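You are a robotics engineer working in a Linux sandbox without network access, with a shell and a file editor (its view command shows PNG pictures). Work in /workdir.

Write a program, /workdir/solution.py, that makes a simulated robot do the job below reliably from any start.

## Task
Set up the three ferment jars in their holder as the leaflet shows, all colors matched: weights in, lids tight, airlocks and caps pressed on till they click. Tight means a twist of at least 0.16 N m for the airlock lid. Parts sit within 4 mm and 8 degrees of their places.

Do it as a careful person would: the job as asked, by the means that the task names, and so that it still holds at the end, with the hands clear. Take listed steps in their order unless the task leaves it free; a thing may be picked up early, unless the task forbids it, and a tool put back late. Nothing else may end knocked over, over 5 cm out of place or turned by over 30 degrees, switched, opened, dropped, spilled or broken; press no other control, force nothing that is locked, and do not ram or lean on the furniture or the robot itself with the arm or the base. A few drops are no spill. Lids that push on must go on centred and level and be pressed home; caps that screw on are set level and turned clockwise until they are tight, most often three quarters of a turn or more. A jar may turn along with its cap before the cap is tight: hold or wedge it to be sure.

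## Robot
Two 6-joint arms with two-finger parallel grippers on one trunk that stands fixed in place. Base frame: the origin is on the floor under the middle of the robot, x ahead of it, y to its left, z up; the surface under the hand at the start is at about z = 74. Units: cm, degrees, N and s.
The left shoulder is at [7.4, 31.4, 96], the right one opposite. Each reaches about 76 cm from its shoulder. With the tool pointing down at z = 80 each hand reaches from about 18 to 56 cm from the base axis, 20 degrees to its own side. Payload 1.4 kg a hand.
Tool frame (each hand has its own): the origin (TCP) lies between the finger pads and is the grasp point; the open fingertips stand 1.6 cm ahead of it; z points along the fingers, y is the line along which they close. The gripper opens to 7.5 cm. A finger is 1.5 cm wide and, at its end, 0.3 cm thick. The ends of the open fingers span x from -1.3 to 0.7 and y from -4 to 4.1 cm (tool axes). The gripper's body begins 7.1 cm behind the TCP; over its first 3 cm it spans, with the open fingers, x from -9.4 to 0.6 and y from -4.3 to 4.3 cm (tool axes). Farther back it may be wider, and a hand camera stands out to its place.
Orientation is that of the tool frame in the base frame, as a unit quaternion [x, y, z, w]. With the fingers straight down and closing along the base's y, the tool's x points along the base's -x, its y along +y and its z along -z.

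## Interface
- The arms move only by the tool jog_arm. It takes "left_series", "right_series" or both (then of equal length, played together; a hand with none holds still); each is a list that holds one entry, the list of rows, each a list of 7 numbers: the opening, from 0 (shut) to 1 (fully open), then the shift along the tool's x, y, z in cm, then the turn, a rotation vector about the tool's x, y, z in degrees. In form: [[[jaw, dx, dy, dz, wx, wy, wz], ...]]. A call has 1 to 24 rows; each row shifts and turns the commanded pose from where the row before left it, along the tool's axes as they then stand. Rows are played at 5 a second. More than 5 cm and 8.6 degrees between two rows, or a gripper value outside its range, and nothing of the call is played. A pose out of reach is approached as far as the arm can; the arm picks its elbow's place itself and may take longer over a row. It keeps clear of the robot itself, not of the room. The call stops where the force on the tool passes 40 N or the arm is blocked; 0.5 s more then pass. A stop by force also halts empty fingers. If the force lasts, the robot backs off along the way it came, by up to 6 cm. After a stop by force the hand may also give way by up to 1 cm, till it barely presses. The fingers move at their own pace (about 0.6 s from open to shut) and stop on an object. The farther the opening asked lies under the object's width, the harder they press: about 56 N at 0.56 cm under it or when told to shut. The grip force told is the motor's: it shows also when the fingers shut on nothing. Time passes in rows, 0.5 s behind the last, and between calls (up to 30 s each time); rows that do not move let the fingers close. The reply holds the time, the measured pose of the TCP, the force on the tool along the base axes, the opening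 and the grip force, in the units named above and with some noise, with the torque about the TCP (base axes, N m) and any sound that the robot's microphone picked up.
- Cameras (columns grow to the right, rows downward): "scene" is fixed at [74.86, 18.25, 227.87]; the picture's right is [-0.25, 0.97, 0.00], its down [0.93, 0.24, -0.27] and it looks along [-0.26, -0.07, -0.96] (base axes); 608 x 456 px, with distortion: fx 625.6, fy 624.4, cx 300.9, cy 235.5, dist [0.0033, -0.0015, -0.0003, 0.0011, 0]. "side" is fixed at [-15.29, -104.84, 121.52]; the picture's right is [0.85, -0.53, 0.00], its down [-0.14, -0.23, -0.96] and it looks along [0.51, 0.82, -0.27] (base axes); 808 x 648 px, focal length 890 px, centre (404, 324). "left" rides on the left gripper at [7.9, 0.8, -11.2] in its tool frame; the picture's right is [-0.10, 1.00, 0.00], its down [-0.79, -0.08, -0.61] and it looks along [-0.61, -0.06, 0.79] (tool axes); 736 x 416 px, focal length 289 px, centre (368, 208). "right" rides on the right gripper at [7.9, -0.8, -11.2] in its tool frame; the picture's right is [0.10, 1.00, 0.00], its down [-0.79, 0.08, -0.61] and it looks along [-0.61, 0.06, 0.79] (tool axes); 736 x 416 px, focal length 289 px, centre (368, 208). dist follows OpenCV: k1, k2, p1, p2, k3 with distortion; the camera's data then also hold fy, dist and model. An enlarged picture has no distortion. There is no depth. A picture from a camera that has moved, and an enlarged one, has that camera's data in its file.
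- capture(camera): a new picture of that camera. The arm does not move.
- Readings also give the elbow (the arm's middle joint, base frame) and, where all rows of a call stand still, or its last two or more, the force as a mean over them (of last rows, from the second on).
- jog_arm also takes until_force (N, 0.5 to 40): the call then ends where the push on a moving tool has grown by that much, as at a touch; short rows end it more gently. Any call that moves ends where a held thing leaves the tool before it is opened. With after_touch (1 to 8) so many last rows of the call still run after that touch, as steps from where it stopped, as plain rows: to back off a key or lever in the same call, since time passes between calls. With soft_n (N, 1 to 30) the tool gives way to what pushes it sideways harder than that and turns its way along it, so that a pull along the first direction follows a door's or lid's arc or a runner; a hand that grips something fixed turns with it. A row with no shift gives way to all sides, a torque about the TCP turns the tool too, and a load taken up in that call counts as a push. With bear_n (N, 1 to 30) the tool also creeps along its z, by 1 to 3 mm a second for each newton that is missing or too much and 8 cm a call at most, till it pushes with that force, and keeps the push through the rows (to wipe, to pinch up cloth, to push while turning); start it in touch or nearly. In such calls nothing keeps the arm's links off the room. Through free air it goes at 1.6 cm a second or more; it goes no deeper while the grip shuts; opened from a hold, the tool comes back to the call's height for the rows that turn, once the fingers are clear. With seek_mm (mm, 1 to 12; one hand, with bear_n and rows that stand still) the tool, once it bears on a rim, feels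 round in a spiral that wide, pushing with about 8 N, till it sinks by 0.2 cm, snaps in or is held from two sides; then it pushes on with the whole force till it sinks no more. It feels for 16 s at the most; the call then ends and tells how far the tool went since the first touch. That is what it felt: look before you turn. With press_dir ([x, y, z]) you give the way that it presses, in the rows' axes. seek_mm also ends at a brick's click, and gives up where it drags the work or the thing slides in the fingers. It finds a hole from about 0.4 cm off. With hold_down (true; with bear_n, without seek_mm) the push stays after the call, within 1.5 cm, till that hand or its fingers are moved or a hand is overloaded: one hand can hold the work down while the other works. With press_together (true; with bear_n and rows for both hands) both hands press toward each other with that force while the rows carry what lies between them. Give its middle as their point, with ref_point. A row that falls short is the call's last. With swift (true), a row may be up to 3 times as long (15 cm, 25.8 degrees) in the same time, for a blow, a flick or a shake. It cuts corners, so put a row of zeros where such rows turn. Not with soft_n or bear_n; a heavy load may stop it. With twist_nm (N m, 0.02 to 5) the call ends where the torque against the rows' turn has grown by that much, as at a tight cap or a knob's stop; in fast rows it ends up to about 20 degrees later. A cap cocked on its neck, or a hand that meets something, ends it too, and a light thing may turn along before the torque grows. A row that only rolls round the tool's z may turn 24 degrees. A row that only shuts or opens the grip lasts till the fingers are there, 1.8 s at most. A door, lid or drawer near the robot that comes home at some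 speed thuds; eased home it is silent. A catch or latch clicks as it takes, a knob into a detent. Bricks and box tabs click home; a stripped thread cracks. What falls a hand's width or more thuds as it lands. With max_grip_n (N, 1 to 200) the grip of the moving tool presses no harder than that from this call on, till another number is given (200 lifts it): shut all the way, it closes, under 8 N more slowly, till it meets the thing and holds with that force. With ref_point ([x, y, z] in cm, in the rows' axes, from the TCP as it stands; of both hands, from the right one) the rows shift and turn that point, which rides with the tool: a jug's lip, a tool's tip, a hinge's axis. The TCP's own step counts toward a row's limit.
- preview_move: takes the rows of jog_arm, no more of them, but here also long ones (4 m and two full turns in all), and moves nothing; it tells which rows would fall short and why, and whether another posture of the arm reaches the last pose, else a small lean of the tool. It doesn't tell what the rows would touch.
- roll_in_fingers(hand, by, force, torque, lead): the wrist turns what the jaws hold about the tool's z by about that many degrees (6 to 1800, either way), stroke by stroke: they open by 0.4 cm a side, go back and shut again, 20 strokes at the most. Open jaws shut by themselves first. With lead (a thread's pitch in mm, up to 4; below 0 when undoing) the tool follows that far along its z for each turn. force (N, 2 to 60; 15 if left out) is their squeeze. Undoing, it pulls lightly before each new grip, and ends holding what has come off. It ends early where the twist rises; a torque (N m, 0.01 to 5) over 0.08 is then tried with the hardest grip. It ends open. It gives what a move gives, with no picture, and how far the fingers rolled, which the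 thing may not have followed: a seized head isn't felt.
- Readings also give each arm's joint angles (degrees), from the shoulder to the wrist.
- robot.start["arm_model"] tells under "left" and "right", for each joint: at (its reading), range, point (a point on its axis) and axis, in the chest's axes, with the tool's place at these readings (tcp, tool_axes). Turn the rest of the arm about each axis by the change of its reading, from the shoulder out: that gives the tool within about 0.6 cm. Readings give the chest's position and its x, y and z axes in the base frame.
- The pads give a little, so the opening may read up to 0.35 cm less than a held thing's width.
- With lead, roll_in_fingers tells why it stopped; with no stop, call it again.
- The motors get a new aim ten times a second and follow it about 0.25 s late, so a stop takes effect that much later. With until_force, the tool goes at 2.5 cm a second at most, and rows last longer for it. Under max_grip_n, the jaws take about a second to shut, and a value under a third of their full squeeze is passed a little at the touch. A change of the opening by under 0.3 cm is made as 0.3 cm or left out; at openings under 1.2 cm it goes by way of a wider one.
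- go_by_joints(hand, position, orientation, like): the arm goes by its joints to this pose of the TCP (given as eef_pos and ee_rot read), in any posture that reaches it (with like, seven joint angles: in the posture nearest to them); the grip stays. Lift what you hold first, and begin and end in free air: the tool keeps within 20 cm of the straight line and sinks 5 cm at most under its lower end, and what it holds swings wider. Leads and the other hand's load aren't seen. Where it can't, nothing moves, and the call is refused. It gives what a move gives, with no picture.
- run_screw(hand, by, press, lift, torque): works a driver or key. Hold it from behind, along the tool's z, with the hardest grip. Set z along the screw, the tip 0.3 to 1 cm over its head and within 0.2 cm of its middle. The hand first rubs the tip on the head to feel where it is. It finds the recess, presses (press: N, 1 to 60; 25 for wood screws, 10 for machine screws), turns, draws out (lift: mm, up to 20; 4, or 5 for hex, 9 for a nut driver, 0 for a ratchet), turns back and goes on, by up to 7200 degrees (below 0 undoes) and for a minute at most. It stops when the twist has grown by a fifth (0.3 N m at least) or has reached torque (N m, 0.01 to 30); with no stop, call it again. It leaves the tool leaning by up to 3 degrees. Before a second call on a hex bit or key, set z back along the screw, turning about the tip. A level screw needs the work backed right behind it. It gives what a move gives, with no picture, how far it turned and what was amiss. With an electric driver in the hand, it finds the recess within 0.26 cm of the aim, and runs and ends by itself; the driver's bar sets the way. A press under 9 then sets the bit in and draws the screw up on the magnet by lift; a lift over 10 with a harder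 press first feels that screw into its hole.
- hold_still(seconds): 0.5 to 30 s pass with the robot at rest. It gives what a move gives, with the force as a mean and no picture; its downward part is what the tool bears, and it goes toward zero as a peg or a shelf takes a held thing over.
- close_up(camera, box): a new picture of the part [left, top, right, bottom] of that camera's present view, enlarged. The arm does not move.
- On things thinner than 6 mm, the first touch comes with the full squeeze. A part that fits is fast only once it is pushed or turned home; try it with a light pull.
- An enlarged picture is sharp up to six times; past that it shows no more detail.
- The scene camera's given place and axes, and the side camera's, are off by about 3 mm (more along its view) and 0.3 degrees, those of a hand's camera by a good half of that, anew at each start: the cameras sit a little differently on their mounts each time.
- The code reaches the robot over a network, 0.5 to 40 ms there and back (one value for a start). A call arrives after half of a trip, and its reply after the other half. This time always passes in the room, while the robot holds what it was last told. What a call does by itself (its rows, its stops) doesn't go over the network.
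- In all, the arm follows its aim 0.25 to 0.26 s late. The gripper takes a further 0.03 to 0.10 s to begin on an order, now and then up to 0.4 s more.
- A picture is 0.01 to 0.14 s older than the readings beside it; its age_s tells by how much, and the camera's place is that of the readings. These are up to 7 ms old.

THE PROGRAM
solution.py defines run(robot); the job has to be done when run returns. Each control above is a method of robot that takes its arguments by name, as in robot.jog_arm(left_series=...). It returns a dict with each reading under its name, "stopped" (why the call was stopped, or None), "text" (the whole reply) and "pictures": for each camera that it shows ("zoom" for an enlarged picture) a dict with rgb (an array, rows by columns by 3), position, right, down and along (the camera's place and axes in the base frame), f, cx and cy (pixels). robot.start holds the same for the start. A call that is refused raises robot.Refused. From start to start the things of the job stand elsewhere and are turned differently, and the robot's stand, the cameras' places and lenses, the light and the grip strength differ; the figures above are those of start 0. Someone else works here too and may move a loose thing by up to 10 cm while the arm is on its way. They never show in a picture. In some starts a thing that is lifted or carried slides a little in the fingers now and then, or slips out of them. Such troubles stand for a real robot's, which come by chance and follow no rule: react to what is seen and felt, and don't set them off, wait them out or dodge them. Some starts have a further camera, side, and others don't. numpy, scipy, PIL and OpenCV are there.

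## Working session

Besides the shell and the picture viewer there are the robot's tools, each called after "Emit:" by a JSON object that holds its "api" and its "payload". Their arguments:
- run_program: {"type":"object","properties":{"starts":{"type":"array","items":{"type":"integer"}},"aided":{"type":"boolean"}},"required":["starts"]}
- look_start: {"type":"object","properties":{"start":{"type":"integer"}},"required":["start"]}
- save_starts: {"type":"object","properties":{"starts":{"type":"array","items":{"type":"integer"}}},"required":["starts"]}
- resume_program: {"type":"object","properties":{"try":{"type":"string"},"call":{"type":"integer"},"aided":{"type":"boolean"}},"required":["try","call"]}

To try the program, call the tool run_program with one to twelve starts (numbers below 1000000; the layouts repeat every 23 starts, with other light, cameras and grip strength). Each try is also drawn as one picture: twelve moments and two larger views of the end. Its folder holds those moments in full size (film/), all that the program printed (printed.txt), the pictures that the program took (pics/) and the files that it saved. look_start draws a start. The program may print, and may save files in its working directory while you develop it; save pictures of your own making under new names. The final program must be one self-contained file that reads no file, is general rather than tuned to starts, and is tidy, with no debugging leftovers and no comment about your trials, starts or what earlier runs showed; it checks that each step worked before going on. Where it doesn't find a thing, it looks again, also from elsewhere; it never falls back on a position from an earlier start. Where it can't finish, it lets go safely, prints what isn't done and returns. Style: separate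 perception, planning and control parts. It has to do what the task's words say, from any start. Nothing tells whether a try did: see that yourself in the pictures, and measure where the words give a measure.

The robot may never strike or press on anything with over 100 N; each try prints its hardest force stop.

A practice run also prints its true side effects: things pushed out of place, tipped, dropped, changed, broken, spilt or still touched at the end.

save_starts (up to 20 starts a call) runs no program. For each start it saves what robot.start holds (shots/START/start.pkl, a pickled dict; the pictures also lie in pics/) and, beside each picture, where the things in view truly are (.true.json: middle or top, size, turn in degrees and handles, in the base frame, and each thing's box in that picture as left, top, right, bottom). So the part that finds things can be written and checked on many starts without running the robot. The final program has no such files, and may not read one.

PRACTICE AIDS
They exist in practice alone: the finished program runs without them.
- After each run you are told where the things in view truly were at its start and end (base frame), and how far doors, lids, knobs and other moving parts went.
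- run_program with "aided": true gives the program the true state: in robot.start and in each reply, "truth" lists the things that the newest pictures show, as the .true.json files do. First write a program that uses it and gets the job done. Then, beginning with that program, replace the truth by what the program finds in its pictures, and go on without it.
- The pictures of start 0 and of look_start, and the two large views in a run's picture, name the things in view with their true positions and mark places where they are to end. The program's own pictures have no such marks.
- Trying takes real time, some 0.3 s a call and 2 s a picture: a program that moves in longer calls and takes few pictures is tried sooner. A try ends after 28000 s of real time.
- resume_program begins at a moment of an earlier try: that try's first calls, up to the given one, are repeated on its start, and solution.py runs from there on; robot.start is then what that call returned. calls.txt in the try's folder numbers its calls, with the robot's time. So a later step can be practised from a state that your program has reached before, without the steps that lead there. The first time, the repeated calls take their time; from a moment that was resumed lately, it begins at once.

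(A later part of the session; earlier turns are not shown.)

```bash
cd /workdir; cat src/e_model.py
```

```text
# ======================================================================================
# Perception: what is known of the table and of where the hands and cameras truly are
# ======================================================================================

COLOURS = ('green', 'purple', 'orange')
SHAPES = {
    'holder': holder_shape(), 'jar tray': tray_shape(10, 13),
    'parts tray': tray_shape(11, 13, STANDS), 'leaflet': leaflet_shape(),
    'jar': jar_shape(), 'weight': weight_shape(), 'lid': lid_shape(), 'airlock': airlock_shape(), 'cap': cap_shape(),
}


class Spec(NamedTuple):
    """How a kind of part goes onto the thing below it."""
    below: str
    seat: float         # the height of its foot above that thing's foot in the end
    travel: float       # how far above the seat it meets the rim
    rest: float         # how far above the seat it comes to rest, if it has to be screwed or pressed home
    squeeze: float
    weight: float


SPECS = {
    'jar': Spec('holder', POCKET_FLOOR, 1.4, 0.0, 40, 3.0),
    'weight': Spec('jar', 7.5, 3.3, 0.0, 25, 0.4),
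    'lid': Spec('jar', 9.5, 1.3, 0.6, 30, 0.15),
    'airlock': Spec('lid', 1.4, 1.2, 0.1, 35, 0.1),
    'cap': Spec('airlock', 5.9, 1.1, 0.2, 35, 0.05),
}


class Thing:
    """A thing on the table. Its pose is kept relative to its base: a hand, another thing or nothing."""

    def __init__(self, kind, colour=None, T=None):
        self.kind, self.colour = kind, colour
        self.base, self.local = None, T
        self.seated = False     # it rests in its place
        self.fitted = False     # and is screwed or pressed home, where it has to be

    @property
    def shape(self):
        return SHAPES[self.kind]

    def __str__(self):
        return f'{self.colour} {self.kind}' if self.colour else self.kind

    @property
    def T(self):
        base = np.eye(4) if self.base is None else self.base.T
        return None if base is None or self.local is None else base @ self.local

    @T.setter
    def T(self, T):
        self.local = T if self.base is None else inv(self.base.T) @ T

    def attach(self, base):
        T, self.base = self.T, base
        self.T = T

    def lose(self):
        self.base, self.local, self.seated = None, None, False


class Calibration:
    """A Kalman filter over the errors of the cameras' poses and the places of the large flat things.

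    An arm's errors are offsets of its six joints, of its base and of its tool.
    """

    ARM = np.r_[[1.3 * DEG] * 6, [0.8] * 3, [0.4 * DEG] * 3, [0.2] * 3, [0.4 * DEG] * 3]
    SCENE = np.r_[0.4, 0.4, 0.8, [0.35 * DEG] * 3]
    PLANAR = [0, 1, 5]

    def __init__(self, landmarks):
        deviations = {'left': self.ARM, 'right': self.ARM, 'scene': self.SCENE}
        deviations.update({thing: np.array([1.0, 1.0, 3 * DEG]) for thing in landmarks})
        ends = np.cumsum([len(d) for d in deviations.values()])
        self.index = {key: np.arange(end - len(d), end) for (key, d), end in zip(deviations.items(), ends)}
        self.covariance = np.diag(np.concatenate(list(deviations.values())) ** 2)
        self.errors = {key: np.zeros(len(deviations[key])) for key in ('left', 'right', 'scene')}

    def loosen(self, thing, shift, turn):
        """Allows for the thing having moved by about that much (cm, degrees)."""
        i = self.index[thing]
        self.covariance[i, i] += np.array([shift, shift, turn * DEG]) ** 2

    def _model(self, shot, thing):
        lever = transport(thing.T[:3, 3] - shot.T[:3, 3])
        H = np.zeros((6, len(self.covariance)))
        H[:, self.index[shot.camera.name]] = -lever @ shot.sensitivity()
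        if thing in self.index:
            H[self.PLANAR, self.index[thing]] = 1
        play = spread(0.08, 0.2) if shot.hand else spread(0.03, 0.02)
        return H, lever @ np.linalg.inv(play) @ lever.T

    def expectation(self, shot, thing):
        """The covariance of the pose at which this shot will show the thing."""
        H, noise = self._model(shot, thing)
        return H @ self.covariance @ H.T + noise

    def update(self, shot, thing, fit):
        H, noise = self._model(shot, thing)
        prior = H @ self.covariance @ H.T + noise
        gain = self.covariance @ H.T @ np.linalg.inv(prior)
        step = gain @ difference(fit.T, thing.T)
        self.covariance -= gain @ (prior - np.linalg.inv(np.linalg.inv(prior) + fit.information)) @ gain.T
        for key, i in self.index.items():
            if key in self.errors:
                self.errors[key] += step[i]
            else:
                key.T = stepped(key.T, np.eye(6)[:, self.PLANAR] @ step[i])


class SceneCamera:
    """The fixed camera, described like an arm that never moves."""

    name, q, shape, mount = 'scene', None, None, np.eye(4)

    def __init__(self, picture, calibration):
        self.lens, self.given, self.errors = picture, View(picture).camera, calibration.errors['scene']

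    def pose_at(self, _):
        return stepped(self.given, self.errors)

    def sensitivity(self, _):
        return np.eye(6)


class Shot:
    """A picture and the posture it was taken in, so that its camera's pose follows the calibration."""

    def __init__(self, camera, picture, arms):
        self.camera, self.q, self.hand, self._view = camera, camera.q, camera.shape, View(picture)
        self.other_hands = [(arm.shape, arm.T) for arm in arms if arm is not camera]
        self.correction = np.eye(4)

    @property
    def T(self):
        return self.correction @ self.camera.pose_at(self.q)

    def sensitivity(self):
        return self.camera.sensitivity(self.q)

    def view(self, things=()):
        """The picture, with the hands and these things as what may hide others."""
        hands = self.other_hands + [(self.hand, self.T)] * bool(self.hand)
        self._view.camera = self.T @ self.camera.mount
        self._view.blockers = [(thing.shape, thing.T) for thing in things] + hands
        return self._view


def ground_height(points, boards):
    """The height of the table, or of the tray or holder, under each point."""
    height = np.full(points.shape[:-1], TABLE)
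    for board in boards:
        x, y, top = BOARD_SIZES[board.kind]
        inside = (np.abs(apply(inv(board.T), points)[..., :2]) < (x / 2, y / 2)).all(-1)
        height = np.where(inside, TABLE + top, height)
    return height


def resting_pose(shape, T, boards):
    """The pose near T in which the thing's middle lies lowest: level, or tipped over the edge of a board."""
    middle = apply(T, shape.middle)
    points = apply(T, shape.skin) - middle
    points = points[points[:, 2] < points[:, 2].min() + 1.3]
    ground = ground_height(points + middle, boards)
    if np.ptp(ground) == 0:
        return shifted(T, UP * (ground[0] - points[:, 2].min() - middle[2]))
    points = points[::len(points) // 250 + 1]
    tips = np.array([np.zeros(3)] + [level(a * DEG) * tip * DEG for tip in range(3, 25, 3) for a in range(0, 360, 30)])
    moved = points @ Rotation.from_rotvec(tips).as_matrix().transpose(0, 2, 1)
    heights = (ground_height(moved + middle, boards) - moved[..., 2]).max(1)
    best = (heights + 0.1 * np.linalg.norm(tips, axis=1)).argmin()
    return shifted(turned(T, tips[best], middle), UP * (heights[best] - middle[2]))


def candidate_poses(thing, spot, floor):
    """The ways in which a thing may lie with its coloured part at that spot."""
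    if thing.kind == 'airlock':
        turns = [rot(UP * yaw * DEG) @ rot((0, 90 * DEG, 0)) for yaw in range(0, 360, 15)]
        return [pose(np.r_[spot[:2], floor + thing.shape.radius] - 2.5 * R[:, 2], R) for R in turns]
    yaws = range(0, 90, 15) if thing.kind == 'jar' else [0]
    return [pose((*spot[:2], floor), rot(UP * yaw * DEG)) for yaw in yaws]


def pose_doubt(thing, T, shift, height, tilt, spin):
    """The information matrix for a thing at about T. A round thing's turn about its axis is left alone."""
    if thing.kind != 'airlock' or T[2, 2] > 0.7:
        turn = spread(1, (tilt, tilt, spin if thing.kind == 'jar' else 0.5), T[:3, :3])[3:, 3:]
    else:
        aside = unit(np.cross(UP, T[:3, 2]))
        turn = spread(1, (tilt, spin, 0.5), np.column_stack([aside, np.cross(T[:3, 2], aside), T[:3, 2]]))[3:, 3:]
    information = spread((shift, shift, height), 1)
    information[3:, 3:] = turn
    lever = transport(T[:3, :3] @ thing.shape.middle)
    return lever.T @ information @ lever


def find_part(sights, thing, world):
    """Looks for a thing among what the known things leave unexplained. Gives its pose and a score up to 1."""
    known = world.known([thing])
    boards = [other for other in known if other.kind in BOARD_SIZES]
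    for sight in sights:
        sight.account_for(known)
    z = TABLE + {'jar': 5.0, 'airlock': 2.4}.get(thing.kind, 1.6)
    matches = []
    for spot in colour_spots(sights, own_paint(thing), z, 5, world.holder):
        matches += match_paints(sights, thing, candidate_poses(thing, spot, ground_height(spot, boards)), spot, 2.0)
    solid = [other for other in known if other not in boards]
    points = np.vstack([thing.shape.extent[::4], thing.shape.middle])
    room = clearance(np.array([T for _, T in matches] + [np.eye(4)]), points, solid, False)
    matches = [(score + 0.3 * min(0, spare + 0.6), T, False) for (score, T), spare in zip(matches, room)]
    for tray in boards if thing.kind == 'airlock' else ():
        for x, y in STANDS if tray.kind == 'parts tray' else ():
            T = tray.T @ pose((x, y, STAND_SEAT))
            matches += [(*match, True) for match in match_paints(sights, thing, [T], T[:3, 3] + 3 * UP, 0.3)]
    matches.sort(key=lambda match: -match[0])
    guesses = []
    for score, T, in_stand in matches[:10]:
        if score < max(-0.2, matches[0][0] - 0.12):
            break
        nudges = [] if in_stand else [np.zeros(3)] + [0.6 * level(a * DEG) for a in range(0, 360, 90)]
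        for rest in [shifted(resting_pose(thing.shape, shifted(T, nudge), boards), -nudge) for nudge in nudges] or [T]:
            gaps = [np.abs(difference(rest, other)) / np.r_[1.5, 1.5, 0.5, [8 * DEG] * 2, 20 * DEG] for _, other in guesses]
            if all(gap.max() > 1 for gap in gaps) and sum(gap[:2].max() < 3 for gap in gaps) < 4:
                guesses.append((score, rest))
    best = (0.0, None)
    for score, T in guesses:
        views = clearest_views([sight.shot.view(known) for sight in sights], thing.shape, T)
        fit = search_pose(views, thing.shape, T, pose_doubt(thing, T, 0.35, 0.15, 3, 7), 0.3, 1, 400)
        best = max(best, ((score + fit.merit) / 2, fit.T), key=lambda pair: pair[0])
    return best[::-1]


def clearest_views(views, shape, T, count=4):
    """The views that show the most of a shape, in the most detail."""
    points = apply(T, shape.extent[::3])
    worth = [view.shows(points).mean() ** 2 * view.scale(T[:3, 3]) for view in views]
    return [views[i] for i in np.argsort(worth)[::-1][:count] if worth[i] >= 0.3 * max(worth)]


class World:
    """The things of the job, each with its pose once it has been found."""

    KINDS = ('jar', 'weight', 'lid', 'airlock', 'cap')

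    def __init__(self):
        self.holder, self.leaflet = Thing('holder'), Thing('leaflet')
        self.trays = [Thing('parts tray'), Thing('jar tray')]
        self.boards = [self.holder, *self.trays]
        self.parts = {kind: [Thing(kind, None if kind == 'weight' else colour) for colour in COLOURS]
                      for kind in self.KINDS}
        self.things = [*self.boards, self.leaflet, *itertools.chain(*self.parts.values())]

    def known(self, but=()):
        return [thing for thing in self.things if thing not in but and thing.T is not None]

    def place_of(self, part):
        """The part's place in the row of three."""
        return self.parts[part.kind].index(part)

    def below(self, part):
        kind = SPECS[part.kind].below
        return self.holder if kind == 'holder' else self.parts[kind][self.place_of(part)]

    def seat(self, part, below=None):
        """The pose in which a part is to end, given that of the thing below it."""
        x, y = ((self.place_of(part) - 1) * POCKET_PITCH, POCKET_OFFSET) if part.kind == 'jar' else (0, 0)
        return (self.below(part).T if below is None else below) @ pose((x, y, SPECS[part.kind].seat))

    def put_in_seat(self, part, fitted):
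        """Notes that a part rests in its place, and from now on moves with the holder."""
        part.base, part.seated, part.fitted = self.holder, True, fitted
        part.T = shifted(self.seat(part), UP * (0 if fitted else SPECS[part.kind].rest))

    def loose(self):
        return [thing for thing in self.known() if thing.kind in SPECS and thing.base is None]

    def fixed_to(self, thing):
        return [thing] + [other for other in self.known() if other.base is thing]

    def missing(self):
        return [thing for thing in self.things if thing.local is None]


class Eyes:
    """Takes pictures and keeps the world and the calibration up to date with them."""

    def __init__(self, robot, world, calibration, arms):
        self.robot, self.world, self.calibration, self.arms = robot, world, calibration, arms
        self.scene = SceneCamera(robot.start['pictures']['scene'], calibration)
        self.gains = {}

    def shoot(self, camera, points=None, most=3.0):
        """A picture; enlarged, by most at the most, to what it takes to show these points."""
        if points is None:
            picture = self.robot.capture(camera=camera.name)['pictures'][camera.name]
        else:
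            view = View(camera.lens, camera.pose_at(camera.q) @ camera.mount)
            size = np.array(view.size, float)
            pixels = np.clip(view.project(points), 0, size)
            span = size * np.clip((np.ptp(pixels, axis=0) / size).max(), 1 / most, 1)
            low = np.clip((pixels.min(0) + pixels.max(0) - span) / 2, 0, size - span)
            corners = [int(value) for value in np.r_[low, low + span]]
            picture = self.robot.close_up(camera=camera.name, box=corners)['pictures']['zoom']
        if camera is not self.scene:
            camera.locate(View(picture).camera @ inv(camera.mount))
        return Shot(camera, picture, self.arms)

    def overview(self):
        """Enlarged pictures of the whole table from the fixed camera."""
        return [self.shoot(self.scene, box((22, y, TABLE), (76, y + 44, TABLE + 2)), 4) for y in (-52, -14, 24)]

    def sights(self, shots):
        for name in {shot.camera.name for shot in shots} - set(self.gains):
            self.gains[name] = colour_balance([shot.view() for shot in shots if shot.camera.name == name])
        return [Sight(shot, self.gains[shot.camera.name]) for shot in shots]

    def calibrate(self, shots, boards):
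        """Refines the cameras' poses and the boards' places, beginning with the most telling pictures.

        Gives the boards that ought to show but are not where they were thought to be.
        """
        world, pairs, merits = self.world, [], {}
        for shot, board in itertools.product(shots, (board for board in boards if board.local is not None)):
            shape, others = Group(world.fixed_to(board)), world.known(world.fixed_to(board))
            length = seen_edges(shot.view(others), shape, board.T, 1.0)[3].sum()
            pairs += [(length + 1000 * (shot.hand is None), shot, board, shape, others)] * int(length > 35)
        for _, shot, board, shape, others in sorted(pairs, key=lambda pair: -pair[0]):
            doubt = self.calibration.expectation(shot, board)
            wide = np.sqrt(np.diag(doubt)[:2].max()) > 0.5
            fit = search_pose([shot.view(others)], shape, board.T, np.linalg.inv(doubt), 0.5, *((3, 2000) if wide else (1, 300)))
            merits[board] = max(merits.get(board, 0), fit.merit)
            if fit.merit > 0.35 and fit.surprise < 30:
                self.calibration.update(shot, board, fit)
        return [board for board, merit in merits.items() if merit <= 0.35]

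    def follow_boards(self, shots):
        """Calibrates, and allows for boards having been nudged. Gives those that have gone farther."""
        for board in self.world.boards:
            self.calibration.loosen(board, 0.08, 0.3)
        strayed = self.calibrate(shots, self.world.boards)
        for board in strayed:
            self.calibration.loosen(board, 1.0, 3.0)
        return self.calibrate(shots, strayed)

    def find_boards(self, sights):
        """Finds those of the holder and the trays that are missing, with the camera that shows them best."""
        world = self.world
        trays_lost = any(tray.local is None for tray in world.trays)
        cameras = [[s for s in sights if s.shot.camera.name == name] for name in ('scene', 'left', 'right')]
        for board in (board for board in world.boards if board.local is None):
            x, y, top = BOARD_SIZES[board.kind]
            pattern, yaws = (HOLDER_PATTERN, 360) if board is world.holder else (board_pattern(x / 2, y / 2), 180)
            taken = [other.T for other in world.boards if other.local is not None]
            best = (None, 0.25)
            for own in filter(None, cameras):
                found = find_flat(own, pattern, TABLE + top, np.arange(0, yaws, 6) * DEG, taken)
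                best = max(best, found, key=lambda pair: pair[1])
                if best[1] > 0.4:
                    break
            board.T = best[0]
            self.calibration.loosen(board, 1.0, 2.0)
        if trays_lost and all(tray.local is not None for tray in world.trays):
            self.tell_trays_apart(sights)

    def tell_trays_apart(self, sights):
        """The trays differ in their width and in the stands that one of them has."""
        places, merits, poses = [tray.T for tray in self.world.trays], {}, {}
        for (i, tray), (j, place) in itertools.product(enumerate(self.world.trays), enumerate(places)):
            views = clearest_views([sight.shot.view() for sight in sights], tray.shape, place, 3)
            merits[i, j] = -1
            for T in (place @ pose(rotation=rot(UP * k * np.pi / 2)) for k in range(4)):
                merit = sum(search_pose([view], tray.shape, T, spread((1, 1, 0.4), (1, 1, 2)), 0.6, 1, 500).score for view in views)
                if merit > merits[i, j]:
                    merits[i, j], poses[i, j] = merit, T
        swap = int(merits[0, 1] + merits[1, 0] > merits[0, 0] + merits[1, 1])
        for i, tray in enumerate(self.world.trays):
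            tray.T = poses[i, i ^ swap]

    def find_leaflet(self, sights):
        leaflet = self.world.leaflet
        near = [sight for sight in sights if sight.shot.hand]
        T, score = find_flat(near, LEAFLET_PATTERN, TABLE + 0.3, np.arange(-45, 46, 3) * DEG)
        if score > 0.3:
            views = clearest_views([sight.shot.view() for sight in near], leaflet.shape, T)
            leaflet.T = search_pose(views, leaflet.shape, T, spread((0.5, 1.5, 0.05), (0.1, 0.1, 1.5)), 1.0, 2, 600).T

    def find_parts(self, sights, parts):
        for part in sorted(parts, key=lambda part: -part.shape.radius):
            T, score = find_part(sights, part, self.world)
            if score > 0.2:
                part.base, part.T = None, T

    def forget_moved(self, sights):
        """Forgets the places of the loose parts whose colours no longer show there. Gives these parts."""
        gone = []
        for part in self.world.loose():
            shares = [colour_share(sight, part, self.world.known([part])) for sight in sights]
            if max((share for share in shares if share is not None), default=1) < 0.2:
                gone.append(part)
        for part in gone:
            part.lose()
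        return gone

    def make_out(self, shots):
        """Finds whatever is missing or has moved in pictures of the whole table."""
        world, sights = self.world, self.sights(shots)
        for board in self.follow_boards(shots):
            board.lose()
        lost = [board for board in world.boards if board.local is None]
        self.find_boards(sights)
        self.calibrate(shots, lost)
        for sight in sights:
            sight.account_for(())
        if world.leaflet.local is None:
            self.find_leaflet(sights)
        self.forget_moved(sights)
        self.find_parts(sights, [thing for thing in world.missing() if thing.kind in SPECS])

    def watch(self, arm):
        """Looks round with a hand, and anew for loose parts that have moved. Tells if the holder is in its place."""
        shots = [self.shoot(arm)]
        strayed = self.follow_boards(shots)
        sights = self.sights(shots)
        self.find_parts(sights, self.forget_moved(sights))
        return self.world.holder not in strayed

    def measure(self, shots, thing, information):
        """Fits a thing, with whatever is fixed to it, near where it is thought to be."""
        group = self.world.fixed_to(thing)
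        views = [shot.view(self.world.known(group)) for shot in shots]
        shape, spacing = (Group(group), 0.3) if thing.kind in BOARD_SIZES else (thing.shape, 0.15)
        fits = [search_pose(views, shape, thing.T, information, spacing, 4, 1500)]
        if fits[0].score < 0.42:
            fits.append(search_pose(views, shape, thing.T, information / 3, spacing, 8, 4000))
        return max(fits, key=lambda fit: fit.score - 0.004 * surprise(fit.T, thing.T, information) ** 0.8)

    def inspect(self, arm, part):
        """Measures a part that the hand is about to take or has just set down."""
        shot = self.shoot(arm, apply(part.T, 1.15 * part.shape.corners - (0, 0, 0.3)), 3)
        doubt = (0.2, 0.15, 1.5, 1) if part.seated else (0.4, 0.25, 4, 8)
        return self.measure([shot], part, pose_doubt(part, part.T, *doubt))

    def measure_held(self, shots, arm, slide):
        """Measures how a part sits between the fingers, where it may have slid by about that much."""
        part, T = arm.held, arm.T
        information = spread((slide, 0.15, slide), (1.5, 15 * slide, 2.0), T[:3, :3])
        if part.kind != 'jar':
            information[3:, 3:] += np.outer(part.T[:3, 2], part.T[:3, 2]) / (0.5 * DEG) ** 2
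        lever = transport(apply(T, PINCH) - part.T[:3, 3])
        return self.measure(shots, part, lever.T @ information @ lever)

    def view_seat(self, part, arm, spotter):
        """Shots of a part at its seat, by the hand and by a spotter, and that seat as the hand's camera has it.

        The spotter's shot is shifted till both show the thing below the part at the same place.
        """
        world, below = self.world, self.world.below(part)
        around = apply(world.seat(part), box((-5, -6, 0), (5, 5, 2))) if below is world.holder else apply(below.T, below.shape.extent)
        region = np.vstack([apply(part.T, 1.1 * part.shape.extent), around[around[:, 2] > around[:, 2].max() - 7.2]])
        shots = [self.shoot(arm, region, 4)]
        doubt = spread(0.2, 0.4) if below is world.holder else pose_doubt(below, below.T, 0.17, 0.12, 0.8, 1)
        T = self.measure(shots, below, doubt).T
        if spotter:
            shot = self.shoot(spotter, region, 6)
            fit = self.measure([shot], below, np.linalg.inv(self.calibration.expectation(shot, below) + np.linalg.inv(spread(0.15, 0.3))))
            if fit.score > 0.25:
                shot.correction = T @ inv(fit.T)
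                shots.append(shot)
        return shots, world.seat(part, T)
```

```bash
cd /workdir; cat src/f_plan.py src/f_tasks.py
```

```text
# ======================================================================================
# Planning: kinematics, clearance and routes
# ======================================================================================

class Chain:
    """The kinematics of one arm as its readings have it. Joint angles may come in batches."""

    def __init__(self, model, chest):
        real = [i for i, (low, high) in enumerate(model['range']) if high > low]
        self.real = real
        self.limits = np.radians(model['range'])[real]
        self.points = np.array(model['point'])[real] + chest
        self.axes = unit(np.array(model['axis'])[real])
        u, _, vt = np.linalg.svd(np.array(model['tool_axes']).T)
        self.tool = pose(np.array(model['tcp']) + chest, u @ vt)
        self.tool, self.points, axes = self.frames(-np.radians(model['at'])[real])
        self.axes, self.tool[:3, :3] = np.round(axes), np.round(self.tool[:3, :3])
        self.wrist = np.array([self.points[5, 0], self.points[0, 1], self.points[5, 2]])
        self.points[4:] = self.wrist

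    def frames(self, q):
        """The tool's pose, and a point and the axis of each joint."""
        q = np.asarray(q, float)
        T = np.broadcast_to(np.eye(4), q.shape[:-1] + (4, 4))
        points, axes = [], []
        for i, (point, axis) in enumerate(zip(self.points, self.axes)):
            points.append(T[..., :3, :3] @ point + T[..., :3, 3])
            axes.append(T[..., :3, :3] @ axis)
            K, angle = np.cross(np.eye(3), axis), q[..., i, None, None]
            turn = np.zeros_like(T) + np.eye(4)
            turn[..., :3, :3] += np.sin(angle) * K + (1 - np.cos(angle)) * K @ K
            turn[..., :3, 3] = point - turn[..., :3, :3] @ point
            T = T @ turn
        return T @ self.tool, np.stack(points, -2), np.stack(axes, -2)

    def forward(self, q):
        return self.frames(q)[0]

    def jacobian(self, q, point=None):
        T, points, axes = self.frames(q)
        return np.c_[np.cross(axes, (T[:3, 3] if point is None else point) - points), axes].T

    def inverse(self, T):
        """The joint angles with the elbow up; not-a-number where the arm is too short."""
        base, shoulder, elbow, forearm = self.points[:4]
        wrist = T[..., :3, :3] @ apply(inv(self.tool), self.wrist) + T[..., :3, 3] - base
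        bearing = np.arctan2(wrist[..., 1], wrist[..., 0])
        z = T[..., :3, 2]
        ahead = z[..., 0] * np.cos(bearing) + z[..., 1] * np.sin(bearing)
        aside = z[..., 1] * np.cos(bearing) - z[..., 0] * np.sin(bearing)
        pitch = np.arctan2(ahead, z[..., 2]) % (2 * np.pi)

        def flat(v):
            return v[2] + 1j * v[0]

        goal = (wrist[..., 2] + 1j * np.hypot(wrist[..., 0], wrist[..., 1]) - flat(shoulder - base)
                - flat(self.wrist - forearm) * np.exp(1j * pitch))
        upper, lower = flat(elbow - shoulder), flat(forearm - elbow)
        cosine = (np.abs(goal) ** 2 - abs(upper) ** 2 - abs(lower) ** 2) / (2 * abs(upper * lower))
        with np.errstate(invalid='ignore'):
            bend = np.arccos(cosine) - np.angle(lower / upper)
            lean = np.angle(goal / (upper + lower * np.exp(1j * bend)))
        q = np.stack([bearing * self.axes[0, 2], lean, bend, pitch - lean - bend,
                      np.arccos(np.clip(aside * self.tool[1, 2], -1, 1)), 0 * bearing], -1)
        rest = np.swapaxes(self.forward(q)[..., :3, :3], -1, -2) @ T[..., :3, :3]
        q[..., 5] = np.arctan2(rest[..., 1, 0], rest[..., 0, 0]) * (self.axes[5] @ self.tool[:3, 2])
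        return q

    def strain(self, q):
        """How awkward a posture is: 0 at ease, growing near the joints' ends and the arm's full stretch."""
        low = np.maximum(self.limits[:, 0], np.radians([-180, -180, 22, -180, 25, -180]))
        high = np.minimum(self.limits[:, 1], np.radians([180, 180, 165, 180, 155, 180]))
        room = np.minimum(q - low, high - q) / DEG
        comfort = np.array([20, 20, 45, 12, 35, 25])
        with np.errstate(invalid='ignore'):
            cost = (np.maximum(0, 1 - room / comfort) ** 2 * [1, 1, 3, 1, 1, 1]).sum(-1)
            return np.where((room > 1.5).all(-1), cost, np.inf)


def hand_rotation(yaw, tilt, lean=0.0):
    """Fingers down with the camera behind them; tilt swings them ahead, lean to their left (radians)."""
    return rot(UP * yaw) @ rot((lean, 0, 0)) @ rot((0, -tilt, 0)) @ np.diag([-1.0, 1, -1])


class HandPoints:
    """Points all over the hand in its tool frame, to measure its clearance."""

    def __init__(self):
        hulls = gripper_shape(0).hulls
        finger = np.vstack([surface_points(hulls[2], 0.7), hulls[2].points, surface_points(hulls[3], 1.5)])
        self.fingers = np.vstack([finger, finger * (1, -1, 1)])
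        self.sides = np.repeat([[0, 0.5, 0], [0, -0.5, 0]], len(finger), axis=0)
        camera = Convex(box((6.7, -2.1, -13.2), (9.7, 2.1, -10.2)))
        stick = Convex(box((-1.5, -1.2, -12.2), (6.7, 1.2, -11.2)))
        self.body = np.vstack([surface_points(hulls[4], 2.0), surface_points(hulls[5], 3.0),
                               surface_points(camera, 1.3), surface_points(stick, 2.0)])

    def at(self, width):
        return np.vstack([self.fingers + self.sides * width, self.body])


HAND_POINTS = HandPoints()
PLATFORM = Shape()
PLATFORM.solid(box((-15, -45, 60), (15.5, 45, 89)))


def clearance(poses, points, things, table=True):
    """For each pose, the least distance (up to 2) from the points, carried at that pose, to the things."""
    world = poses[:, :3, :3] @ points.T + poses[:, :3, 3:]
    low, high = world.min(2), world.max(2)
    least = np.minimum(2.0, low[:, 2] - TABLE if table else np.full(len(poses), 2.0))
    for shape, T in [(PLATFORM, np.eye(4))] + [(thing.shape, thing.T) for thing in things]:
        corners = apply(T, shape.corners)
        first, last = corners.min(0) - 2, corners.max(0) + 2
        near = np.flatnonzero(((low < last) & (high > first)).all(1))
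        if len(near):
            rows, columns = np.nonzero(((world[near] > first[:, None]) & (world[near] < last[:, None])).all(1))
            local = apply(inv(T), world[near[rows], :, columns])
            np.minimum.at(least, near[rows], np.min([hull.distance(local) for hull in shape.hulls], axis=0))
    return least


def straight(A, B, step=1.0, turn=5 * DEG):
    """Poses from A (left out) to B along a straight line."""
    d = difference(B, A)
    count = int(max(np.linalg.norm(d[:3]) / step, np.linalg.norm(d[3:]) / turn) - 1e-6) + 1
    return np.array([stepped(A, d * k / count) for k in range(1, count + 1)])


def plan_route(arm, goal, points, things):
    """Joint angles that lead up, across and down to the goal, as low as is clear of the things."""
    start, end = arm.T, arm.joints_for(goal)
    if not np.isfinite(arm.chain.strain(end)):
        return None
    count = int(max(np.abs(end - arm.q).max() / (5 * DEG), np.linalg.norm(goal[:3, 3] - start[:3, 3]) / 1.5)) + 2
    across = arm.pose_at(np.linspace(arm.q, end, count))
    allowed = clearance(np.array([start, goal]), points, things)
    best = (-np.inf, None)
    for height in np.r_[0, np.arange(min(start[2, 3], goal[2, 3]) + 1.5, 108, 1.5)]:
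        raised = across.copy()
        raised[:, 2, 3] = np.maximum(raised[:, 2, 3], height)
        path = np.concatenate([straight(start, raised[0], 1.5), raised[1:], straight(raised[-1], goal, 1.5)])
        for _ in range(16):
            short = ~np.isfinite(arm.chain.strain(arm.joints_for(path)))
            path[short, :3, 3] -= 0.7 * unit((path[short, :3, 3] - arm.chain.points[0]) * (1, 1, 0))
        if short[1:].any():
            continue
        away = np.linalg.norm(path[:, None, :3, 3] - [start[:3, 3], goal[:3, 3]], axis=2)
        needed = np.minimum(1.6, (allowed - 0.25 + 0.15 * np.maximum(away - 4, 0)).min(1))
        spare = (clearance(path, points, things) - needed).min()
        best = max(best, (spare, arm.joints_for(path[int(short[0]):])), key=lambda pair: pair[0])
        if spare >= 0:
            break
    return best[1] if best[0] > -0.8 else None


PARKING = (48, 27, 99, 0)


def polar_pose(arm, outward, reach, height, tilt):
    """A hand pose by its bearing from the shoulder (degrees towards the arm's own side), reach, height and tilt."""
    shoulder = arm.chain.points[0] * (1, 1, 0)
    bearing = np.sign(shoulder[1]) * outward * DEG
    return pose(shoulder + reach * level(bearing) + height * UP, hand_rotation(bearing, tilt * DEG))


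# ======================================================================================
# Planning: which hand takes a part, how, and whether it sets it down on the way
# ======================================================================================

PINCH = np.array([0.1, 0.0, 1.0])       # the point between the pads that comes onto a part's axis
LOOK_BACK = 4.5                         # how far from a part the hand stops to look
REGRASP_COST = 1.5


def first(option):
    return option[0]


def moved(poses, shift):
    poses = poses.copy()
    poses[..., :3, 3] += shift
    return poses


def way_out(poses):
    """The direction in which the hand leaves a grasp: up, and back along its fingers."""
    y, z = poses[..., :3, 1], poses[..., :3, 2]
    return unit(UP - y * y[..., 2:] - z)


def spins(kind):
    """The turns about its axis that leave a part as it was."""
    return np.array([pose(rotation=rot(UP * a * DEG)) for a in range(0, 360, 90 if kind == 'jar' else 10)])


class Grip:
    """One way to hold a part: offsets are the hand's poses in the part's frame, all round its axis."""

    def __init__(self, kind, height, width, tilt, turn=0, cost=0.0, final=True):
        R = hand_rotation(turn * DEG, tilt * DEG)
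        self.offsets = spins(kind) @ pose(height * UP - R @ PINCH, R)
        self.height, self.width, self.tilt, self.final = height, width, tilt, final
        self.cost = cost + 0.4 * (min(abs(tilt - 10), 70) / 45) ** 2


GRIPS = {
    'jar': [Grip('jar', 9.8, 5.15, tilt, turn) for tilt in range(0, 50, 7) for turn in range(0, 90, 15)],
    'weight': [Grip('weight', 2.45, 1.3, tilt) for tilt in range(0, 56, 5)],
    'lid': [Grip('lid', 1.05, 5.76, tilt) for tilt in range(0, 56, 5)],
    'cap': [Grip('cap', 1.0, 3.9, tilt) for tilt in range(0, 61, 5)],
    'airlock': [Grip('airlock', height, width, tilt, 0, cost, height > 2)
                for height, width, cost in ((5.6, 3.2, 0), (4.4, 3.2, 0.1), (3.1, 3.2, 0.3), (0.6, 1.0, 0.8))
                for tilt in np.r_[0:82:7.5, 90:150:15, -135:-44:15]],
}


def reach_cost(arm, poses, rise):
    """How awkward it is for the arm to be at each pose and to rise from there."""
    cost = np.full(len(poses), np.inf)
    hanging = poses[:, 2, 2] < -0.1
    cost[hanging] = np.maximum(arm.strain(poses[hanging]), arm.strain(moved(poses[hanging], rise * UP)))
    return cost


def room_at(poses, opening, things):
    """The hand's clearance on its way into each pose. It may come nearer to what bears the part."""
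    way = np.concatenate([moved(poses, back * way_out(poses)) for back in (0, 1.5, 4)])
    points = HAND_POINTS.at(opening)
    bearing = [thing for thing in things if thing.kind in BOARD_SIZES
               or np.linalg.norm(thing.T[:2, 3] - apply(poses[0], PINCH)[:2]) < 1]
    room = np.minimum(clearance(way, points, bearing) + 0.5,
                      clearance(way, points, [thing for thing in things if thing not in bearing], False))
    return room.reshape(3, -1).min(0)


def best_pose(arm, poses, opening, things, rise):
    """The cost of the easiest of these hand poses, and that pose."""
    cost = reach_cost(arm, poses, rise)
    order = np.argsort(cost)[:(cost < 5).sum()]
    best = (np.inf, None)
    for some in np.split(order, [3, 9]):
        if len(some) and cost[some[0]] < best[0] - 0.05:
            room = room_at(poses[some], opening, things)
            total = cost[some] + np.where(room > -0.4, 3 * np.maximum(0, 0.8 - room) ** 2, np.inf)
            best = min(best, (total.min(), poses[some[total.argmin()]]), key=first)
    return best


def best_grasp(arm, grip, T, things):
    return best_pose(arm, T @ grip.offsets, grip.width + 1.2, things, 2.5)


def best_release(arm, kind, offsets, width, seat, things):
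    """The same for letting go at a seat, with the height from which a weight drops the last bit."""
    best = (np.inf, None, 0)
    for drop in (0.1, 0.45, 0.8, 1.2) if kind == 'weight' else (0,):
        if drop < best[0]:
            cost, T = best_pose(arm, shifted(seat, drop * UP) @ offsets, width + 0.8, things, SPECS[kind].travel + 1.5 - drop)
            best = min(best, (cost + drop, T, drop), key=first)
    return best


def widest_opening(T, width, things):
    openings = np.minimum(width + np.array([2.4, 2.0, 1.6, 1.2, 0.9]), 7.45)
    return max(openings, key=lambda opening: min(room_at(T[None], opening, things)[0], (opening - width) / 2))


class Costs:
    """What each arm and grip costs with a part at T: bounds from reach alone, the rest only when asked for."""

    def __init__(self, arms, grips, T, exact):
        poses = T @ np.concatenate([grip.offsets for grip in grips])
        self.bounds = {(arm, grip): grip.cost / 2 + cost.min() for arm in arms
                       for grip, cost in zip(grips, np.split(reach_cost(arm, poses, 2.5), len(grips)))}
        self.of = functools.cache(lambda key: key[1].cost / 2 + exact(*key))


def cheapest(keys, count, *costs):
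    """The keys with the lowest sum of these costs, each with that sum."""
    found = []
    for bound, key in sorted(((sum(c.bounds.get(key, np.inf) for c in costs), key) for key in keys), key=first):
        if bound >= (found[-1][0] - 0.05 if len(found) == count else np.inf):
            break
        found = sorted(found + [(sum(c.of(key) for c in costs), key)], key=first)[:count]
    return [(cost, key) for cost, key in found if np.isfinite(cost)]


def free_spots(part, things):
    """Poses in which a part may rest on the bare table between two grasps, each with its cost."""
    grid = table_grid((24, -35), (49, 50), TABLE, 5.0).reshape(-1, 3)
    ring = np.vstack([outline(0.3, radius, count=16) for radius in (1, 3.2, 5.5)])
    room = clearance(np.array([pose(spot) for spot in grid]), ring, things, False)
    if part.kind == 'airlock':
        turns = [rot(UP * yaw * DEG) @ rot((0, 90 * DEG, 0)) for yaw in range(0, 360, 30)]
        rests = [pose(part.shape.radius * UP - R @ part.shape.middle, R) for R in turns]
    else:
        rests = [pose(rotation=rot(UP * yaw * DEG)) for yaw in range(0, 90, 30 if part.kind == 'jar' else 90)]
    poses = np.array([shifted(T, spot) for spot in grid[room > 0.5] for T in rests])
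    return poses, np.repeat(0.2 * (2 - room[room > 0.5]), len(rests))


class Move(NamedTuple):
    """An arm takes a part with a grip, to its seat or else to a spot on the table."""
    cost: float
    arm: object = None
    grip: Grip = None
    spot: np.ndarray = None


def leg_costs(arms, costs, spots):
    """The likeliest arms and grips for one leg, and what each costs when that leg ends at each spot."""
    keys, totals = [], [np.full(len(spots), np.inf)]
    for arm, steep in itertools.product(arms, range(-1, 2)):
        own = [key for key in costs.bounds if key[0] is arm and np.clip(key[1].tilt // 60, -1, 1) == steep]
        for cost, (arm, grip) in cheapest(own, 3, costs):
            poses = spots[:, None] @ grip.offsets
            room = (poses[:12, :, 2, :3] @ HAND_POINTS.at(grip.width + 1.2).T).min(-1) + poses[:12, :, 2, 3] - TABLE
            room = np.resize(room, poses.shape[:2])
            there = np.where(room > 0.1, 3 * np.maximum(0, 0.3 - room) ** 2, np.inf)
            there[room > 0.1] += reach_cost(arm, poses[room > 0.1], 0)
            keys.append((arm, grip))
            totals.insert(-1, cost + grip.cost / 2 + there.min(1))
    return keys, np.array(totals)


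def plan_move(arms, part, seat, things, rough=False):
    """The next move for a part: straight to its seat, or by way of the table for a better grasp."""
    grips = GRIPS[part.kind]
    picks = Costs(arms, grips, part.T, lambda arm, grip: best_grasp(arm, grip, part.T, things)[0])
    places = Costs(arms, [grip for grip in grips if grip.final], seat,
                   lambda arm, grip: best_release(arm, part.kind, grip.offsets, grip.width, seat, things)[0])
    best = min([Move(cost, *key) for cost, key in cheapest(picks.bounds, 1, picks, places)], default=Move(np.inf))
    if best.cost < REGRASP_COST:
        return best
    detour = REGRASP_COST + sum(min(cheapest(c.bounds, 1, c), default=[np.inf])[0] for c in (picks, places))
    if rough or best.cost <= detour:
        return best._replace(cost=min(best.cost, detour))
    spots, crowding = free_spots(part, things)
    extra = REGRASP_COST + crowding + 0.01 * np.linalg.norm(spots[:, :2, 3] - (part.T[:2, 3] + seat[:2, 3]) / 2, axis=1)
    (takers, there), (bringers, onward) = leg_costs(arms, picks, spots), leg_costs(arms, places, spots)
    totals = there.min(0) + onward.min(0) + extra
    for i in np.argsort(totals)[:60]:
        if totals[i] >= best.cost - 0.05:
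            break
        legs = (takers[there[:, i].argmin()], bringers[onward[:, i].argmin()])
        cost = picks.of(legs[0]) + places.of(legs[1]) + extra[i]
        cost += sum(grip.cost / 2 + best_grasp(arm, grip, spots[i], things)[0] for arm, grip in legs)
        best = min(best, Move(cost, *legs[0], spots[i]), key=first)
    return best


def plan_next(arms, world, parts):
    """Of these parts, the one to fit next: that which the others would hinder the most if they went first."""
    def urgency(part):
        now = plan_move(arms, part, world.seat(part), world.known([part]), True).cost
        others = [Thing(other.kind, T=world.seat(other)) for other in parts if other is not part]
        later = plan_move(arms, part, world.seat(part), world.known(parts) + others, True).cost
        distance = min(np.linalg.norm((world.seat(part)[:3, 3] - arm.chain.points[0])[:2]) for arm in arms)
        return min(later, 20) - min(now, 25) + 0.02 * distance

    return parts[0] if len(parts) == 1 else max(parts, key=urgency)


def plan_set_down(arm, things):
    """The nearest free spot on the table where the arm can put down what it holds; None if there is none."""
    part = arm.held
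    spots, crowding = free_spots(part, things)
    offsets = spins(part.kind) @ inv(part.local)
    costs = reach_cost(arm, (spots[:, None] @ offsets).reshape(-1, 4, 4), 2.5).reshape(len(spots), -1).min(1)
    costs += crowding + 0.03 * np.linalg.norm(spots[:, :2, 3] - part.T[:2, 3], axis=1)
    return next((spot for spot in spots[np.argsort(costs)[:40]]
                 if best_pose(arm, spot @ offsets, arm.grip.width + 1.2, things, 2.5)[0] < 4), None)


class Hold(NamedTuple):
    """An arm takes hold of a seated part with its hand at T, and can turn it by arc from there."""
    cost: float
    arm: object = None
    grip: Grip = None
    T: np.ndarray = None
    arc: float = 0.0


def plan_press(arms, part, things):
    """The hold from which a seated part can be pressed the hardest."""
    holds = [Hold(np.inf)]
    for arm, grip in itertools.product(arms, GRIPS[part.kind]):
        cost, T = best_grasp(arm, grip, part.T, things) if grip.final else (np.inf, None)
        if np.isfinite(cost):
            holds.append(Hold(cost + grip.cost + 200 / min(arm.hardest_push(T), 45), arm, grip, T))
    return min(holds, key=first)


def plan_turn(arms, lid, things):
    """The hold from which a seated lid can be turned the farthest with ease, up to half a turn."""
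    holds, points = [Hold(np.inf)], HAND_POINTS.at(7.3)
    for arm, grip in itertools.product(arms, GRIPS['lid']):
        poses = (lid.T @ grip.offsets)[::-1]
        q = arm.joints_for(poses)
        strain = np.maximum(arm.chain.strain(q), arm.strain(moved(poses, 1.5 * UP)))
        free = strain < 2.0
        if free.any():
            free[free] = clearance(poses[free], points, things) > 0.15
        onward = free & np.roll(free, -1) & (np.abs(np.roll(q, -1, axis=0) - q).max(1) < 0.6)
        for start in np.flatnonzero(onward):
            steps = np.argmin(np.r_[np.roll(onward, -start)[:18], False])
            cost = 36 / steps + np.roll(strain, -start)[:steps + 1].mean() + grip.cost
            holds.append(Hold(cost, arm, grip, poses[start], steps * 10 * DEG))
    return min(holds, key=first)


def plan_lookout(spotter, arm, points, things):
    """A pose from which the free hand's camera sees these points from another side than the working hand's."""
    target = points.mean(0)
    own = unit(apply(arm.T, arm.mount[:3, 3]) - target)
    poses, costs = [], []
    for azimuth, elevation, distance, slant in itertools.product(range(0, 360, 12), (10, 20, 32), (27, 32, 39), (12, 30, 48)):
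        ray = np.cos(elevation * DEG) * level(azimuth * DEG) + np.sin(elevation * DEG) * UP
        R = hand_rotation((azimuth + 180) * DEG, (90 - elevation - slant) * DEG)
        poses.append(pose(target + distance * ray - R @ spotter.mount[:3, 3], R))
        costs.append(3 * (ray @ own) ** 2 + 0.03 * distance + 0.015 * elevation)
    costs = np.array(costs) + spotter.strain(np.array(poses))
    blockers, working = [(thing.shape, thing.T) for thing in [*things, arm]], arm.skeleton(arm.T)
    best = (np.inf, None)
    for i in np.argsort(costs)[:120]:
        if costs[i] >= min(best[0], 5):
            break
        T = poses[i]
        apart = np.linalg.norm(spotter.skeleton(T)[:, None] - working, axis=2).min()
        if apart > 12 and clearance(T[None], HAND_POINTS.at(spotter.OPEN), things)[0] >= 2:
            view = View(spotter.lens, T @ spotter.mount, blockers + [(gripper_shape(spotter.OPEN), T)])
            hidden = 1 - view.shows(points, 10, 0.4).mean()
            best = min(best, (costs[i] + 4 * hidden + 0.1 * max(0, 17 - apart), T), key=first)
    return best[1]
```

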